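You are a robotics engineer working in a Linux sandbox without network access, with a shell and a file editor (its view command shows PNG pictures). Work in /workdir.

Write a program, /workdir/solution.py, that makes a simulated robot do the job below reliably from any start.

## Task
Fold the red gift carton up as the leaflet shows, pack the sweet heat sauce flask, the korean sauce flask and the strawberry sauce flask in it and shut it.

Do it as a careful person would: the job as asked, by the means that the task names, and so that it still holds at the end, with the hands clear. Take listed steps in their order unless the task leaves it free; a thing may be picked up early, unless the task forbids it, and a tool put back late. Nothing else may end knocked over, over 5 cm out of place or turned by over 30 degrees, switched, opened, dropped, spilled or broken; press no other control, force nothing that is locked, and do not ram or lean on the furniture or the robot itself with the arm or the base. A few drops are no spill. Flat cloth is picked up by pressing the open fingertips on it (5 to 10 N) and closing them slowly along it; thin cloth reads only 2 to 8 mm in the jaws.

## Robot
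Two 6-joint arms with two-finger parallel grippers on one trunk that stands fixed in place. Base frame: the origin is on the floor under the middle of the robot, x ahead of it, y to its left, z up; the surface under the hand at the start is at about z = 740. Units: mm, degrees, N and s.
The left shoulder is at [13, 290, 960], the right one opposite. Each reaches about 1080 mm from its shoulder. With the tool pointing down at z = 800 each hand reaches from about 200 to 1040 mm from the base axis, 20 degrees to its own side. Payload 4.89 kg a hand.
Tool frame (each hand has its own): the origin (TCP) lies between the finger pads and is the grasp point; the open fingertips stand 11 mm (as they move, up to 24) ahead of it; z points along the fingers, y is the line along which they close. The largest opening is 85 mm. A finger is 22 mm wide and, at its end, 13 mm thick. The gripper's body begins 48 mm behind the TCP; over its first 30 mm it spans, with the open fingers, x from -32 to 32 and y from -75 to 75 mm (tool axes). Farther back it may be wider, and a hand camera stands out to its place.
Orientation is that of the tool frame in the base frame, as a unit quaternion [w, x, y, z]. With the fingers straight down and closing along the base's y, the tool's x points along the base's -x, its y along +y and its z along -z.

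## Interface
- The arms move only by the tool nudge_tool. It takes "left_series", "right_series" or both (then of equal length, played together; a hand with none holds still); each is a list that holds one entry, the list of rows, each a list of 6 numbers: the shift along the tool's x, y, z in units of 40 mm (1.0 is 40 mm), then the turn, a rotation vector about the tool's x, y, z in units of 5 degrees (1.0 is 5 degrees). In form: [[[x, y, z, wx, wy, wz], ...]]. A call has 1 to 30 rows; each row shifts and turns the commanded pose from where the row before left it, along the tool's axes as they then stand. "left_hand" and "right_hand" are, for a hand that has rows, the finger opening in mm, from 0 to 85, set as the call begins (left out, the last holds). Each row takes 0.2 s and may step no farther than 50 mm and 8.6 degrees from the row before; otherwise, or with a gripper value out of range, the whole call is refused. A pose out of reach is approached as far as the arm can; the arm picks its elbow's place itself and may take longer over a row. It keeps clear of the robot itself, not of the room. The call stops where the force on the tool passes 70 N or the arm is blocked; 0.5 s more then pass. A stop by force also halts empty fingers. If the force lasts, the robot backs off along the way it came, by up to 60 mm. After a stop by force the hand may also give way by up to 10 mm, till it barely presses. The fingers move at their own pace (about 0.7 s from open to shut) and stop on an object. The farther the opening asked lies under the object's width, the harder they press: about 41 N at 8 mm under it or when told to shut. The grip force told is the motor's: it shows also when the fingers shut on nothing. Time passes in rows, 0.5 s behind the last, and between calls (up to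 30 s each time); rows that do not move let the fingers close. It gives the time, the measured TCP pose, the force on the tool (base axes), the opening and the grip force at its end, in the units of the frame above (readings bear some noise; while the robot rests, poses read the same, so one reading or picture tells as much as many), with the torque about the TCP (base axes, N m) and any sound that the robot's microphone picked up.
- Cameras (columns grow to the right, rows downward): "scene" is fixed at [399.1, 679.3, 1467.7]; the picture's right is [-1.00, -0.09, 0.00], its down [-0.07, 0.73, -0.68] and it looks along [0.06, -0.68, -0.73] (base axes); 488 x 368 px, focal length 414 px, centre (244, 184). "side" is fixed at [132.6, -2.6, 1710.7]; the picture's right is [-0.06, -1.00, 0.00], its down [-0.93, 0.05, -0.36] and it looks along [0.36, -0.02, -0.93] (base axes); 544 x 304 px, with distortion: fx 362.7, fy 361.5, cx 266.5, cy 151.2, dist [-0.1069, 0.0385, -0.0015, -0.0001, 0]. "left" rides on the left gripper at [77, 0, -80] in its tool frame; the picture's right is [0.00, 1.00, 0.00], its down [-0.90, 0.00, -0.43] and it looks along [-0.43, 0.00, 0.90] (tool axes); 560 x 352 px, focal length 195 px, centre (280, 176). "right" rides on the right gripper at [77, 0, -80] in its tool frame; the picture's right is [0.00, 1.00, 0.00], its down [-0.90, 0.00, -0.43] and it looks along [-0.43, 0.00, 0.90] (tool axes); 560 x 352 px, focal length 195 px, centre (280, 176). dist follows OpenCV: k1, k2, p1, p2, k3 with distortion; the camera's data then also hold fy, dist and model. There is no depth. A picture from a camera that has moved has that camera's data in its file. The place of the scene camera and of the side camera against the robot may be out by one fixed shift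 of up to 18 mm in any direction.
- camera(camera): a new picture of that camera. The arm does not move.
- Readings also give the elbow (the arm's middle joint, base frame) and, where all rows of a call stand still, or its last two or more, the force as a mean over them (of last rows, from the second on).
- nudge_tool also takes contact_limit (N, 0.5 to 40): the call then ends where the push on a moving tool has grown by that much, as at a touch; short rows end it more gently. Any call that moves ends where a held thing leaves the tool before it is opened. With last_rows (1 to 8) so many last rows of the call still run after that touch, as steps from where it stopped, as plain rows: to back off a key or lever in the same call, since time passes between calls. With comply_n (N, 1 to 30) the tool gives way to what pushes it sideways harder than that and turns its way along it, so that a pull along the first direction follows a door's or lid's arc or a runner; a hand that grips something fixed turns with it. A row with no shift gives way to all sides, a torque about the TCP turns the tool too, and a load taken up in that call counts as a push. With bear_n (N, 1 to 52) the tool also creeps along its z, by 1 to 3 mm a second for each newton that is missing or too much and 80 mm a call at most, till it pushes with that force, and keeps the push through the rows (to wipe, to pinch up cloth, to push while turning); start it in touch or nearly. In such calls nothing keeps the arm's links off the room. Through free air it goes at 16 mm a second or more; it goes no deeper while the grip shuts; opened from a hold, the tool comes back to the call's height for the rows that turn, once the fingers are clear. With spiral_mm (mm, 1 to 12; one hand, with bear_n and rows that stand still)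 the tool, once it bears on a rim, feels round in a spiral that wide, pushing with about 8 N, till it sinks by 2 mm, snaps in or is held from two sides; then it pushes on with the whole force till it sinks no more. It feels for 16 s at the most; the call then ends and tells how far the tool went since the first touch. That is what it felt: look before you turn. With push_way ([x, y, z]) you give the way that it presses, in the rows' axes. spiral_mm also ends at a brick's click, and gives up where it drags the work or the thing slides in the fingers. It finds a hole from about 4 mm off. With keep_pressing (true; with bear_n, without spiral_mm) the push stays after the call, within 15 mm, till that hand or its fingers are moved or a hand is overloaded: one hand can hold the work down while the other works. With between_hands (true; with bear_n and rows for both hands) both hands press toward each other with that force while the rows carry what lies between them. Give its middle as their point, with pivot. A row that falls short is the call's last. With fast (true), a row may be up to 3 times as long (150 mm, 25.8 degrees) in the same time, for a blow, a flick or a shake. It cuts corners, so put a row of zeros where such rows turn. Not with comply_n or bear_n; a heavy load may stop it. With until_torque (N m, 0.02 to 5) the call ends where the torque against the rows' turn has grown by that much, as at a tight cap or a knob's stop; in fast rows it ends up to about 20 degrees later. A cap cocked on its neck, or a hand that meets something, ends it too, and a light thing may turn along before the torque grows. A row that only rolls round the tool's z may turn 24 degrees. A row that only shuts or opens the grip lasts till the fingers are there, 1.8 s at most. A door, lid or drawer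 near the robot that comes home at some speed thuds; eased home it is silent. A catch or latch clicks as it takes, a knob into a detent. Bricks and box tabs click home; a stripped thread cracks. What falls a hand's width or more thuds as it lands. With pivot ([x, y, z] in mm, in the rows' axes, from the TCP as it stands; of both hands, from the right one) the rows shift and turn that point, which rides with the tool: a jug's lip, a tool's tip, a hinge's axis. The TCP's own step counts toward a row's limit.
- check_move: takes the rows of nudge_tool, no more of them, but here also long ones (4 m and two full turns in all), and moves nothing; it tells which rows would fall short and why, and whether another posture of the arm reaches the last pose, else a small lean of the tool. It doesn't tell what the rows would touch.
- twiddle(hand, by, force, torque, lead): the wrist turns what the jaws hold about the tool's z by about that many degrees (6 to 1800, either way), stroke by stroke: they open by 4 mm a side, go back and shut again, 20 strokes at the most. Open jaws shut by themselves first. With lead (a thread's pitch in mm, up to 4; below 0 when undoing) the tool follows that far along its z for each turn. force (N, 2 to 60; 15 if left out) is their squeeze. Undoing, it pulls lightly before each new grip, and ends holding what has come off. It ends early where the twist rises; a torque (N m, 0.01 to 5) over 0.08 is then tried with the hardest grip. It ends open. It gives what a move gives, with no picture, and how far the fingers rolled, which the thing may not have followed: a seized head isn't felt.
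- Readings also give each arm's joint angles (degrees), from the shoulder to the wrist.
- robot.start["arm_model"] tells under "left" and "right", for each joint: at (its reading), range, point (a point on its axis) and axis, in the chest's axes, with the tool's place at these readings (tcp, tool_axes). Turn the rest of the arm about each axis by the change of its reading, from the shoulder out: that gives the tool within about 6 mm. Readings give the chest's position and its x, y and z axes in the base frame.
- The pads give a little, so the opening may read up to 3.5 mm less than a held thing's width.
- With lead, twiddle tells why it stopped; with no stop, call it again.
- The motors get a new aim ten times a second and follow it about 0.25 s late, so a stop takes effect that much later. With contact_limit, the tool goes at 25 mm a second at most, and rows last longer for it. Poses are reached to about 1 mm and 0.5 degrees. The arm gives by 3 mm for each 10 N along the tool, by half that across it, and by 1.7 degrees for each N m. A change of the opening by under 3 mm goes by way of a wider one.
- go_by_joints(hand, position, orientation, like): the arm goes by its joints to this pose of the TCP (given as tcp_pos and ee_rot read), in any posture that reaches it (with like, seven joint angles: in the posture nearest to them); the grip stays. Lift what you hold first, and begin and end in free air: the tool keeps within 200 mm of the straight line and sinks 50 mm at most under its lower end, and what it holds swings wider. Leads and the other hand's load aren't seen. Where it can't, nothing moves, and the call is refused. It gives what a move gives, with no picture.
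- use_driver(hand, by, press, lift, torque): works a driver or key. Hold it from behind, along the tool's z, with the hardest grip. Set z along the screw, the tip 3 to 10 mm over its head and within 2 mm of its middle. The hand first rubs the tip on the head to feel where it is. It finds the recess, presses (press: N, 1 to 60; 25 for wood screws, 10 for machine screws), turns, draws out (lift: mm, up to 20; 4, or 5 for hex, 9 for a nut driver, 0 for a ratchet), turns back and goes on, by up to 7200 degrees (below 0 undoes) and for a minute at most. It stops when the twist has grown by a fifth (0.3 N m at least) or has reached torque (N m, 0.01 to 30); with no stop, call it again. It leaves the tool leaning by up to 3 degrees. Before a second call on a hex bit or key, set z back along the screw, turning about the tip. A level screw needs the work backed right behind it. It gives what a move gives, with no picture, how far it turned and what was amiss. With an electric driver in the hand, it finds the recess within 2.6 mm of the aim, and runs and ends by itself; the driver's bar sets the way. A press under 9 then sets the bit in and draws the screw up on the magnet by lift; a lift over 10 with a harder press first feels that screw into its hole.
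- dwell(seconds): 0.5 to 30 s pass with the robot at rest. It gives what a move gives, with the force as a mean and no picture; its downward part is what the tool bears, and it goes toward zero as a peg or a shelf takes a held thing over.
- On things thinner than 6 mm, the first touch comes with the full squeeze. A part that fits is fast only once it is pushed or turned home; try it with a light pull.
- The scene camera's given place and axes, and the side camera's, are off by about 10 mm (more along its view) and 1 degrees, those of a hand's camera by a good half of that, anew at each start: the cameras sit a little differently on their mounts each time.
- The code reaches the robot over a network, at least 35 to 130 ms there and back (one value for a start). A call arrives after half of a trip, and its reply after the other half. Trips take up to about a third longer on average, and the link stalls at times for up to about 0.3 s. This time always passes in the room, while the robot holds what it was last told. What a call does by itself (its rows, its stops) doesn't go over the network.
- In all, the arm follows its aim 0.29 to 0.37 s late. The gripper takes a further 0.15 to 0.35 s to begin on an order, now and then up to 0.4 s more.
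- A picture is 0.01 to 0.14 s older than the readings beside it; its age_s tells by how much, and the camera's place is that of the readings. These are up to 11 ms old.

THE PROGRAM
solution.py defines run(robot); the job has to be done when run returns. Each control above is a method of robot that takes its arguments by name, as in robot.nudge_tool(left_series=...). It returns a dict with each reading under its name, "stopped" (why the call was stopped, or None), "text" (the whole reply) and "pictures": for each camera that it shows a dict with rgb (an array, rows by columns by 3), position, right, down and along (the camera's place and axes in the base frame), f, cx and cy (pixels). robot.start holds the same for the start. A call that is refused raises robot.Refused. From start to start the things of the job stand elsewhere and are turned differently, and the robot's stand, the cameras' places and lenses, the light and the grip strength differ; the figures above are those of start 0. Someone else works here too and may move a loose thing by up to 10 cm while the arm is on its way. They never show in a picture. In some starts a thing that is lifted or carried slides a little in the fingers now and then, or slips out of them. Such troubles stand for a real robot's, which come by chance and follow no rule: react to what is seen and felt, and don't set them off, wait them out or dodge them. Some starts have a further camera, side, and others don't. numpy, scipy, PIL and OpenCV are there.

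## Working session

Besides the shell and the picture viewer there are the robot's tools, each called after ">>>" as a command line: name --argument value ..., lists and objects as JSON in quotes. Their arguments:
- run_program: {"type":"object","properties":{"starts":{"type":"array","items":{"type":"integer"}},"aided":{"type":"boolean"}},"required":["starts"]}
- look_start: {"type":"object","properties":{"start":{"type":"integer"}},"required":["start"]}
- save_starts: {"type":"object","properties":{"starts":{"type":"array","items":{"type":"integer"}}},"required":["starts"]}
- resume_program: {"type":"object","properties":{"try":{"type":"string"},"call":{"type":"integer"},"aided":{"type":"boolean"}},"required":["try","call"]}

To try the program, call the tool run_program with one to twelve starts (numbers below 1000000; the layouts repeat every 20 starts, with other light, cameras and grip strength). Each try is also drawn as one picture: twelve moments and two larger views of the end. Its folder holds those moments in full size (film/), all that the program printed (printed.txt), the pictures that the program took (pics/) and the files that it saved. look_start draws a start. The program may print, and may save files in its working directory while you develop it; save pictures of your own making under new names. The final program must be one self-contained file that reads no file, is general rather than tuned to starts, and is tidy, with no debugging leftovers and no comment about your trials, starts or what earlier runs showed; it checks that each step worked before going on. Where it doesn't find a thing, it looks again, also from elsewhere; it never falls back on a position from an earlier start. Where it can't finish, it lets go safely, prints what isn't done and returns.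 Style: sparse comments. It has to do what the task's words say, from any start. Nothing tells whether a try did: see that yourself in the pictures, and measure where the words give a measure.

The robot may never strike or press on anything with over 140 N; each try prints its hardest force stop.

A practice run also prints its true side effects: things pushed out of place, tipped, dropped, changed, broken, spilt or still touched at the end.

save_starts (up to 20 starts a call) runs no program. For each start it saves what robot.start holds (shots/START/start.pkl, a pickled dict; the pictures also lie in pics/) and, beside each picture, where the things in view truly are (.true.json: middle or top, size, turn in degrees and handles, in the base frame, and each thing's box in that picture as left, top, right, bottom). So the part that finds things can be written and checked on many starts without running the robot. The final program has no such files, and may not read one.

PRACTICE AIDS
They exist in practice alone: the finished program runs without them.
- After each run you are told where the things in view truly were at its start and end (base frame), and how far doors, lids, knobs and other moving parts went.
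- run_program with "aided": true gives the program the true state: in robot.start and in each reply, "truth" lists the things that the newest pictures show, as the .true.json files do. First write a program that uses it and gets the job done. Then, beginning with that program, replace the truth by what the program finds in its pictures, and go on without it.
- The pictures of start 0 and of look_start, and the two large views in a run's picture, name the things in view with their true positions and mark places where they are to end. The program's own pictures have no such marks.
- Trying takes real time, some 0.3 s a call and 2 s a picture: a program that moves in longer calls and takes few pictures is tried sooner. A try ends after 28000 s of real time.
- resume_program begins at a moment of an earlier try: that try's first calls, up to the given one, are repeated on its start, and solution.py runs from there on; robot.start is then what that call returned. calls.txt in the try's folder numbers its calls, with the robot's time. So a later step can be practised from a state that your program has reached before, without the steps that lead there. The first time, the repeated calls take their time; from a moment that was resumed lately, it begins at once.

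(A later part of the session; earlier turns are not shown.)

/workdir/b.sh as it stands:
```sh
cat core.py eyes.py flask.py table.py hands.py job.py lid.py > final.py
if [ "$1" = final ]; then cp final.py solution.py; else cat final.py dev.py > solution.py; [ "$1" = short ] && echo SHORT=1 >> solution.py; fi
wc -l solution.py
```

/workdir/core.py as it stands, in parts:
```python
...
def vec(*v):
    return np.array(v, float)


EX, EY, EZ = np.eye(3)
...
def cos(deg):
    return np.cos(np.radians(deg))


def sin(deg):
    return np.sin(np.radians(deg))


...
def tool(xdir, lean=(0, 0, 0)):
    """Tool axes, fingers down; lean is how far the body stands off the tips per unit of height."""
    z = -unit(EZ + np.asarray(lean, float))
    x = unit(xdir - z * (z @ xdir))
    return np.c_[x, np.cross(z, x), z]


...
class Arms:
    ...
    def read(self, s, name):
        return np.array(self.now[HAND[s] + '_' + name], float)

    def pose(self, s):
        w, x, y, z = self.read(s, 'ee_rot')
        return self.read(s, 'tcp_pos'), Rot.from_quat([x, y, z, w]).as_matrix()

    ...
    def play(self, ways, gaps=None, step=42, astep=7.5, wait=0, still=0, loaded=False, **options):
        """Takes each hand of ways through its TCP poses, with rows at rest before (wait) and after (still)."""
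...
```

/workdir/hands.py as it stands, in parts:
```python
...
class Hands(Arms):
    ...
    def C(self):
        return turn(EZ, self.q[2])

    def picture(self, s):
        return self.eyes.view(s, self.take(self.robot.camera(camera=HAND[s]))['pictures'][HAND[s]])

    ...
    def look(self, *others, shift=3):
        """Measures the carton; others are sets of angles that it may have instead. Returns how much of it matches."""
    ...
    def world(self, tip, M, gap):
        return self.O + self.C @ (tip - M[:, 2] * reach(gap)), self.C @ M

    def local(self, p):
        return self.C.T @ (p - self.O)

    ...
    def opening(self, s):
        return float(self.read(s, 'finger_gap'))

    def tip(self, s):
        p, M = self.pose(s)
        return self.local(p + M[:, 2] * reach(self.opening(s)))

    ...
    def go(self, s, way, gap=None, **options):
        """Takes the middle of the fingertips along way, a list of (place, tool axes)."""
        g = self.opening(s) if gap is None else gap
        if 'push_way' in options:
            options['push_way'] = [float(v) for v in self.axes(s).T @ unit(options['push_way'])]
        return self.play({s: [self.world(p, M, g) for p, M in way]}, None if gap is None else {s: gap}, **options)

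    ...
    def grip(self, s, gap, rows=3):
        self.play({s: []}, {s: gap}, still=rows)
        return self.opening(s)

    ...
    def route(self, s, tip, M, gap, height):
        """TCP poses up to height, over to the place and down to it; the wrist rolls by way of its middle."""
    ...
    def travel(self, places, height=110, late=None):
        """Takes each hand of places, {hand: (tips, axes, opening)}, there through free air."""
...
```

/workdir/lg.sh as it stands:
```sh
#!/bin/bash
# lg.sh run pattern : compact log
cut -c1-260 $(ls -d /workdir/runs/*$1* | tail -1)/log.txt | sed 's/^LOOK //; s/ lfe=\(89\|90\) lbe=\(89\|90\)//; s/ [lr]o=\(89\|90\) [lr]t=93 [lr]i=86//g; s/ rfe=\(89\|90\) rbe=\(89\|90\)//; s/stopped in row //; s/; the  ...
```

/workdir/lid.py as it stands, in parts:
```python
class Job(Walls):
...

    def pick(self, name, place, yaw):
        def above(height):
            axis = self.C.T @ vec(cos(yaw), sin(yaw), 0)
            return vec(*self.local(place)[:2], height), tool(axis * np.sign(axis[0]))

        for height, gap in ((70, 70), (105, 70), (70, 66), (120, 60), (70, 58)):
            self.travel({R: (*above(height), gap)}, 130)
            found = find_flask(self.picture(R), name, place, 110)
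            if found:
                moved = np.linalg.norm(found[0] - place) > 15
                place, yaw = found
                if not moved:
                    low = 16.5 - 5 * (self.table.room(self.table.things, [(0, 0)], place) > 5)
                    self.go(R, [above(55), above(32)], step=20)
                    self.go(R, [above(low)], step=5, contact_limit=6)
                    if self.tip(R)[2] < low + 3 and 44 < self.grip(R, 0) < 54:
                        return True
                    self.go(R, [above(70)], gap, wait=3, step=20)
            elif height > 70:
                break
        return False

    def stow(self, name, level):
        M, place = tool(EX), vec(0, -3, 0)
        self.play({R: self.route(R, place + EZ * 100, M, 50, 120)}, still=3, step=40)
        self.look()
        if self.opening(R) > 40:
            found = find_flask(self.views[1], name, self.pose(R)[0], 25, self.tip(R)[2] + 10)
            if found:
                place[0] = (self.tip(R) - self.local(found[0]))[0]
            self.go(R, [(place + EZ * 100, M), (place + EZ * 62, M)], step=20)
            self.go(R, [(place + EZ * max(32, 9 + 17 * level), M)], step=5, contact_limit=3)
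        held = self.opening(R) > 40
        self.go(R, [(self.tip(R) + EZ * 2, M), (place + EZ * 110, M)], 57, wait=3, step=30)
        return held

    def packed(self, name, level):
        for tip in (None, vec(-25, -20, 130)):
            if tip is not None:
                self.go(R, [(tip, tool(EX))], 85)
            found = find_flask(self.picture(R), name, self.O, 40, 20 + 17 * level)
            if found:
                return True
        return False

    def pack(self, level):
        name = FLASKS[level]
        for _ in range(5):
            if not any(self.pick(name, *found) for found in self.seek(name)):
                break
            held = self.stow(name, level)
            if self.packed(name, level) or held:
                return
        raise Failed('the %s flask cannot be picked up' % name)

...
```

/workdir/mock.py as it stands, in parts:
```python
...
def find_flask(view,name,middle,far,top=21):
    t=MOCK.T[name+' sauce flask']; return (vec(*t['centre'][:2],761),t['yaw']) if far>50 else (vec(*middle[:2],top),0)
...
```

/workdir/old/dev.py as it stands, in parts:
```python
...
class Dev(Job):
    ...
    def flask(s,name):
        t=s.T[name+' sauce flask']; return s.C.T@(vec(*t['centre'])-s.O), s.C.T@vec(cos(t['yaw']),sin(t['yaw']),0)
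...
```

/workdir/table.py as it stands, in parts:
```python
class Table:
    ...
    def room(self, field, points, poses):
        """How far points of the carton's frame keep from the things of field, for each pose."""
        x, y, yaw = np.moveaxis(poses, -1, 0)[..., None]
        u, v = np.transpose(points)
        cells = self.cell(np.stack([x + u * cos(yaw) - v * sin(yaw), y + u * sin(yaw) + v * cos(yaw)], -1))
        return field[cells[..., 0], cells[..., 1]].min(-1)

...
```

View /workdir/runs/049_start312/film.png

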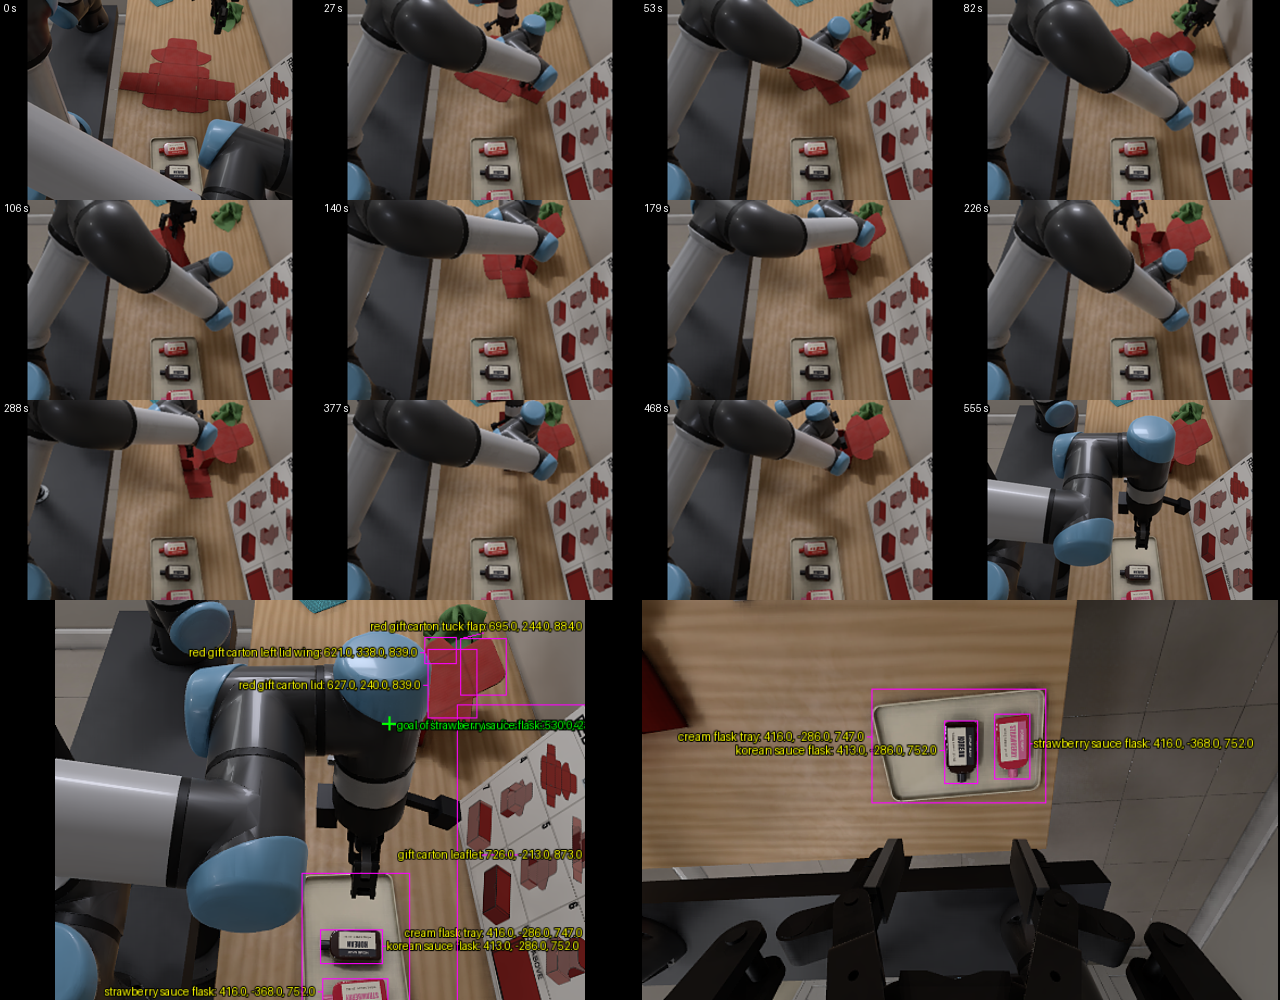

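```bash
cd /workdir; for r in 049_start309 049_start310 049_start304 049_start312 048_start302 048_start303; do echo == $r; ./lg.sh $r | grep -B1 -A12 "inner_walls.*hold_down" | grep -v "^--" | head -22 | cut -c1-170; done
```

```text
== 049_start309
 inner_walls:1056 travel l [-29.6 0. 21.6] F [0.2 -0.3 0.7] g 0.0
 inner_walls:1057 hold_down l [-30.2 0.7 4. ] F [0.5 -0.8 3.3] g 0.0
 inner_walls:1057 hold_down l [-30.2 0.8 2.5] F [-3.7 -7.8 29.9] g 0.0
 inner_walls:1057 hold_down l [-30.1 0.9 2.4] F [-5.6 -8.7 38.1] g 0.0
 tuck:1008 go r [62.3 -0.5 35.5] F [-0.3 0. 0.2] g 49.0 other [-4.7 -8.4 38.4]
 tuck:1010 go r [69.3 0.9 34.4] F [-1.9 -0.9 0.8] g 36.4 other [-5. -7.9 37.7]
 tuck:1010 go r [72.9 -1. 33.8] F [-4.3 2.4 0.3] g 24.0 other [-4.4 -7.6 37.8]
 STOP 2 (left hand): the force on the tool passed its limit at 70 N (the readings are from after the stop); the commanded
 tuck:1010 go l [-29.5 1.8 2.4] F [-3.4 -7.4 27.2] g 0.0 other [5.1 1.8 0.3]
 tuck:1010 go l [-29.6 2. 2.3] F [-3.8 -9.4 35.9] g 0.0 other [5.6 2.1 0.2]
 tuck:1010 go r [76.7 -0.3 34. ] F [-1.2 3. 0.1] g 17.5 other [-3.7 -8.2 36. ]
 STOP 4 (right hand): the held thing left the tool
 tuck:1011 go l [-29.4 2.9 2.5] F [-3.5 -8. 29.9] g 0.0
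 tuck:1011 go l [-29.4 3. 2.4] F [-5.3 -8.8 38. ] g 0.0 other [2.9 1.9 -0.2]
 STOP 3 (right hand): the held thing left the tool
 tuck:1011 go l [-29.3 4.5 2.7] F [-3.2 -7.1 27.1] g 0.0 other [2.9 1.2 0. ]
== 049_start310
 inner_walls:1056 travel l [-32.2 -3.7 19.7] F [0.1 -0.8 0. ] g 0.0
 inner_walls:1057 hold_down l [-32.7 -3.3 4.4] F [0.3 -1.1 1.7] g 0.0
 inner_walls:1057 hold_down l [-32.6 -3.2 2.7] F [-4.4 -10.7 28. ] g 0.0
 inner_walls:1057 hold_down l [-32.5 -3. 2.5] F [-7. -14.4 39.9] g 0.0
 tuck:1008 go r [62.6 -0.7 36.2] F [0.3 0.1 0.7] g 48.9 other [-6.1 -14.1 40.9]
 tuck:1010 go r [68.3 0.7 34. ] F [-1.6 0.1 0.8] g 36.5 other [-6. -14.2 39. ]
 STOP 2 (right hand): the held thing left the tool
 tuck:1010 go l [-32.1 -1.2 2.7] F [-4.7 -8. 28. ] g 0.0
 tuck:1010 go l [-31.9 -1.1 2.6] F [-5.4 -8. 35.4] g 0.0
 tuck:1010 go r [74.3 -0.3 33.6] F [-1.6 0.4 1.8] g 24.7 other [-5. -7.2 35.2]
 tuck:1010 go r [77.7 -1. 33.3] F [-6. 2.2 0.4] g 18.5 other [-3.8 -7.2 35.5]
 STOP 4 (right hand): the held thing left the tool
 tuck:1011 go l [-31.3 0.7 2.4] F [-2.7 -4.8 26.8] g 0.0 other [2.9 -1.1 0.3]
 tuck:1011 go l [-31.3 0.8 2.2] F [-2.9 -7.3 37.6] g 0.0 other [3.3 -0.7 0. ]
 tuck:1011 go r [79. 21.3 25.6] F [5. -3.2 6.1] g 18.1 other [-2.4 -5.2 38.2]
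 bear:1019 go r [78.3 23.4 16.7] F [4.4 -1.2 14.8] g 19.3 other [-2.8 -4. 36.5]
== 049_start304
 inner_walls:1056 travel l [-30.2 1.8 19.5] F [-0.4 0.3 0.2] g 0.0
 inner_walls:1057 hold_down l [-30.9 0.2 4.1] F [0.7 0. 2.4] g 0.0
 inner_walls:1057 hold_down l [-31.1 0.1 2.5] F [-5.1 -5.4 24.6] g 0.0
 inner_walls:1057 hold_down l [-31.1 0.2 2.4] F [-5.8 -5.1 32.5] g 0.0
 inner_walls:1057 hold_down l [-31.1 0.3 2.3] F [-8.3 -8. 41.2] g 0.0
 tuck:1008 go r [62.7 -0.3 35.9] F [0.2 -0.1 1.5] g 48.5 other [-7.6 -7.7 41.4]
 tuck:1010 go r [68.5 0.6 34.9] F [-0.5 0.8 1. ] g 36.0 other [-5.5 -7. 40.9]
 tuck:1010 go r [73.4 -0.9 34.5] F [-3.9 0.6 0.1] g 24.6 other [-5.4 -7. 41.4]
 STOP 2 (right hand): the held thing left the tool
 tuck:1010 go l [-30.3 1.3 2.6] F [-1.1 -7.4 30.6] g 0.0
 tuck:1010 go l [-30.2 1.4 2.5] F [-3. -10.7 37. ] g 0.0 other [0.6 3. 0.4]
 tuck:1010 go r [78.8 0. 32.9] F [-0.6 -0.8 -1.4] g 16.4 other [-2.8 -10. 36.9]
 STOP 3 (right hand): the held thing left the tool
 tuck:1011 go l [-30.8 2.2 2.5] F [-3.9 -8.8 28.8] g 0.0 other [-0.3 2.5 -1.8]
 tuck:1011 go l [-30.7 2.2 2.4] F [-3.5 -10.6 36.9] g 0.0 other [-0.4 2.9 -2.4]
 tuck:1011 go r [78.6 19.5 25.7] F [-0.3 -5.2 4.1] g 16.5 other [-3.3 -5.4 35.9]
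 bear:1019 go r [78.1 20.9 15.5] F [-0.5 -1.2 12.3] g 17.8 other [-2.9 -5.5 35.5]
== 049_start312
 inner_walls:1056 travel l [-31.3 0.6 18.3] F [0.5 -0.2 0.6] g 0.0
 inner_walls:1057 hold_down l [-30.6 0.2 4.9] F [-0.6 -1. 0.4] g 0.0
 inner_walls:1057 hold_down l [-30.6 0.5 2.8] F [-2.5 -5.6 23.6] g 0.0
 inner_walls:1057 hold_down l [-30.6 0.6 2.6] F [-2.6 -7.9 35.1] g 0.0
 tuck:1008 go r [62.4 -0.3 36.3] F [-0.3 -1.4 1.4] g 48.2 other [-1.8 -7.5 35.1]
 tuck:1010 go r [68.4 0.3 34.1] F [0.1 0.5 0.7] g 35.9 other [-1.8 -6.4 36.2]
 tuck:1010 go r [73.8 0.3 34.6] F [-3.7 -0.6 -0.1] g 24.8 other [-2.7 -6.8 35. ]
 tuck:1010 go r [77.8 -0.3 34.1] F [-6.2 1.2 0.2] g 16.9 other [-2. -5.7 37.6]
 STOP 3 (right hand): the held thing left the tool
 tuck:1011 go l [-30.4 1.5 2.5] F [-2.6 -6. 27.1] g 0.0
 tuck:1011 go l [-30.4 1.7 2.3] F [-3.3 -10.9 38.7] g 0.0 other [1.1 2.8 0.1]
 tuck:1011 go r [78. 20. 26.8] F [0.6 -2.8 3.2] g 16.8 other [-1.6 -4.4 38.2]
 bear:1019 go r [77.7 21.3 13.5] F [-1.9 -1.9 11.6] g 19.9 other [-1.9 -3.5 37.1]
 bear:1019 go r [77.7 21.4 13.5] F [0.3 -3.1 19.6] g 19.4 other [-1.9 -2.9 36.7]
 bear:1019 go r [79.2 21.5 13.4] F [8.4 -7.2 45.3] g 15.6 other [-2.6 -1.5 35.6]
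 bear:1019 go r [81.8 21.6 13.5] F [6.3 -0.8 14.3] g 9.3 other [-2.4 -2.7 36.7]
== 048_start302
 inner_walls:1045 travel l [-31.1 -2.7 19.6] F [0.5 0.8 -0.1] g 0.0
 inner_walls:1046 hold_down l [-30.1 -0.7 4.8] F [0.4 0.3 0.1] g 0.0
 inner_walls:1046 hold_down l [-30.2 -0.6 2.6] F [-1.2 -6.9 21.4] g 0.0
 inner_walls:1046 hold_down l [-30.1 -0.5 2.3] F [-3.5 -9. 35.2] g 0.0
 tuck:997 go r [63. -0.2 37.3] F [-0.1 0. 0.9] g 49.0 other [-3.2 -7.3 35.5]
 tuck:999 go r [68.4 0. 34.5] F [0.1 1. 0.7] g 36.4 other [-3. -8.2 36. ]
 STOP 2 (right hand): the held thing left the tool
 tuck:999 go l [-30. -0. 2.4] F [-1.2 -8.7 29.1] g 0.0 other [-2.3 -1.2 1.7]
 tuck:999 go l [-30. 0.1 2.3] F [-3.4 -9.5 38.1] g 0.0
 tuck:999 go r [73.4 -0.5 33.4] F [-2.9 -0.5 -1.3] g 24.5 other [-3.4 -9.1 38.3]
 STOP 2 (right hand): the held thing left the tool
 tuck:999 go l [-29.3 0.6 2.6] F [0.2 -6.5 28.5] g 0.0
 tuck:999 go l [-29.3 0.6 2.4] F [-1.8 -7. 37.3] g 0.0
 tuck:999 go r [79.1 -0. 34.7] F [-3.1 2.5 0.3] g 16.1 other [-1.2 -6.9 37.7]
 tuck:1000 go r [78.2 20.5 24.1] F [-2.7 -2.3 0.9] g 16.1 other [-1.3 -5.2 37.8]
 bear:1008 go r [78.2 21.2 13.8] F [-1.6 -1.2 12.1] g 17.8 other [-1.4 -5.3 37.4]
== 048_start303
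 inner_walls:1045 travel l [-32. 1. 20.7] F [-0.3 -0.2 -0.1] g 0.1
 inner_walls:1046 hold_down l [-32.1 1.2 4.2] F [0. 0.1 1.9] g 0.1
 inner_walls:1046 hold_down l [-32.4 1.3 2.4] F [-6.1 -5.8 26.5] g 0.1
 inner_walls:1046 hold_down l [-32.2 1.2 2.3] F [-9.8 -7.5 37.8] g 0.1
 tuck:997 go r [62. -0.5 36.5] F [0.3 0.1 1.5] g 48.7 other [-8.2 -7.1 38. ]
 tuck:999 go r [69.5 1. 34.2] F [-1.9 0.8 0.9] g 36.5 other [-8.9 -6.7 37.9]
 tuck:999 go r [73.7 0.1 33.9] F [-3.7 0.4 0.1] g 24.5 other [-8.5 -6.9 38.6]
 tuck:999 go r [78.1 -0.3 34.6] F [-2.4 0.5 0.8] g 16.9 other [-5.8 -6.7 38.3]
 STOP 3 (right hand): the held thing left the tool
 tuck:1000 go l [-31.1 2.2 2.6] F [-3.2 -5.3 30.2] g 0.1
 tuck:1000 go l [-31.1 2.3 2.5] F [-3.3 -7.2 38.3] g 0.1
 tuck:1000 go r [78.9 20.3 27.8] F [0.8 -3.5 3.5] g 17.5 other [-2.8 -4.1 37.4]
 bear:1008 go r [78.6 22.3 15.8] F [-0.2 -1.4 11.6] g 18.2 other [-2.3 -3.5 37.5]
 bear:1008 go r [78.4 22.7 15.4] F [0.3 -2. 19.8] g 18.2 other [-2.4 -3. 37.1]
 STOP 4 (right hand): the held thing left the tool
 bear:1008 go r [80.4 24. 14.2] F [13.3 -5.6 35.3] g 11.9 other [-1. -0.6 5.7]
```

```bash
cd /workdir; mkdir -p old/v049; cp core.py eyes.py flask.py table.py hands.py job.py lid.py old/v049/; python3 - <<'E'
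s=open('lid.py').read()
a=s.index("    def pick(self"); b=s.index("    def packed(")
s=s[:a]+'''    def pick(self, name, place, yaw):
        def above(height):
            return vec(*self.local(place)[:2], height), self.C.T @ tool(end * vec(cos(yaw), sin(yaw), 0))

        for height, gap in ((70, 70), (105, 70), (70, 66), (120, 60), (70, 58), (70, 66)):
            end = 1 if cos(yaw - 225) > 0 else -1  # keeps the wrist off its stops
            self.travel({R: (*above(height), gap)}, 130)
            found = find_flask(self.picture(R), name, place, 110)
            if found:
                moved = np.linalg.norm(found[0] - place) > 15 or cos(found[1] - yaw) < cos(15)
                place, yaw = found
                if not moved:
                    # The open fingers stay over the tray's rim; they go deeper once they are close to the flask.
                    low = 16.5 - 5 * (self.table.room(self.table.things, [(0, 0)], place) > 5)
                    self.go(R, [above(55), above(32)], step=20)
                    self.go(R, [above(low)], step=5, contact_limit=6)
                    if self.tip(R)[2] < low + 3:
                        self.grip(R, 55, 2)
                        self.go(R, [above(low - 7)], step=2, contact_limit=4)
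                        if 44 < self.grip(R, 0) < 54:
                            return True
                    self.go(R, [above(70)], gap, wait=3, step=20)
            elif height > 70:
                break
        return False

    def stow(self, name, level):
        """Carries the held flask low over the table and sets it into the box. Returns whether it got there."""
        M, place = tool(EX), vec(0, -3, 0)
        over = self.world(place + EZ * 100, M, 50)
        if self.tip(R)[0] > 200:
            way = self.route(R, vec(195, -3, 42), M, 50, 42) + [self.world(vec(150, -3, 100), M, 50), over]
        else:
            way = self.route(R, place + EZ * 100, M, 50, 100)
        self.play({R: way}, still=1, step=44)
        arrived = self.opening(R) > 40
        self.look()
        if self.opening(R) > 40:
            found = find_flask(self.views[1], name, self.pose(R)[0], 25, self.tip(R)[2] + 12)
            if found:
                place[0] = (self.tip(R) - self.local(found[0]))[0]
            self.go(R, [(place + EZ * 100, M), (place + EZ * 62, M)], step=20)
            self.go(R, [(place + EZ * max(31, 7 + 17 * level), M)], step=5, contact_limit=3)
        self.go(R, [(self.tip(R) + EZ * 2, M), (place + EZ * 110, M)], 57, wait=3, step=30)
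        return arrived

'''+s[b:]
s=s.replace('''            held = self.stow(name, level)
            if self.packed(name, level) or held:''','''            arrived = self.stow(name, level)
            if self.packed(name, level) or arrived:''')
open('lid.py','w').write(s)
E
./b.sh; time python3 mock.py 4 12 15 5 1 9 2>&1 | grep -E "start|pack|end|Stop|Error|line"
```

```text
1380 solution.py
start 4
    429 pack.<genexpr>.pick    own 65 rw2-upper@510,-211,24
The carton is folded, packed and shut.
  end 562 s 256 calls 109 pictures
start 12
The carton is folded, packed and shut.
  end 580 s 259 calls 109 pictures
start 15
The carton is folded, packed and shut.
  end 559 s 252 calls 105 pictures
start 5
The carton is folded, packed and shut.
  end 560 s 252 calls 105 pictures
start 1
The carton is folded, packed and shut.
  end 562 s 253 calls 105 pictures
start 9
The carton is folded, packed and shut.
  end 548 s 249 calls 101 pictures
real	0m31.284s
user	0m29.924s
sys	0m0.871s
```

```bash
cd /workdir; (python3 mock.py 0 2 3 6 7 8 10 > /tmp/m1.txt 2>&1 &  python3 mock.py 11 13 14 16 17 18 19 > /tmp/m2.txt 2>&1; wait); cat /tmp/m1.txt /tmp/m2.txt | grep -E "start|pack\.|Stop|Error|line"
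```

```text
start 0
start 2
start 3
start 6
start 7
start 8
start 10
start 11
start 13
start 14
start 16
start 17
start 18
start 19
```

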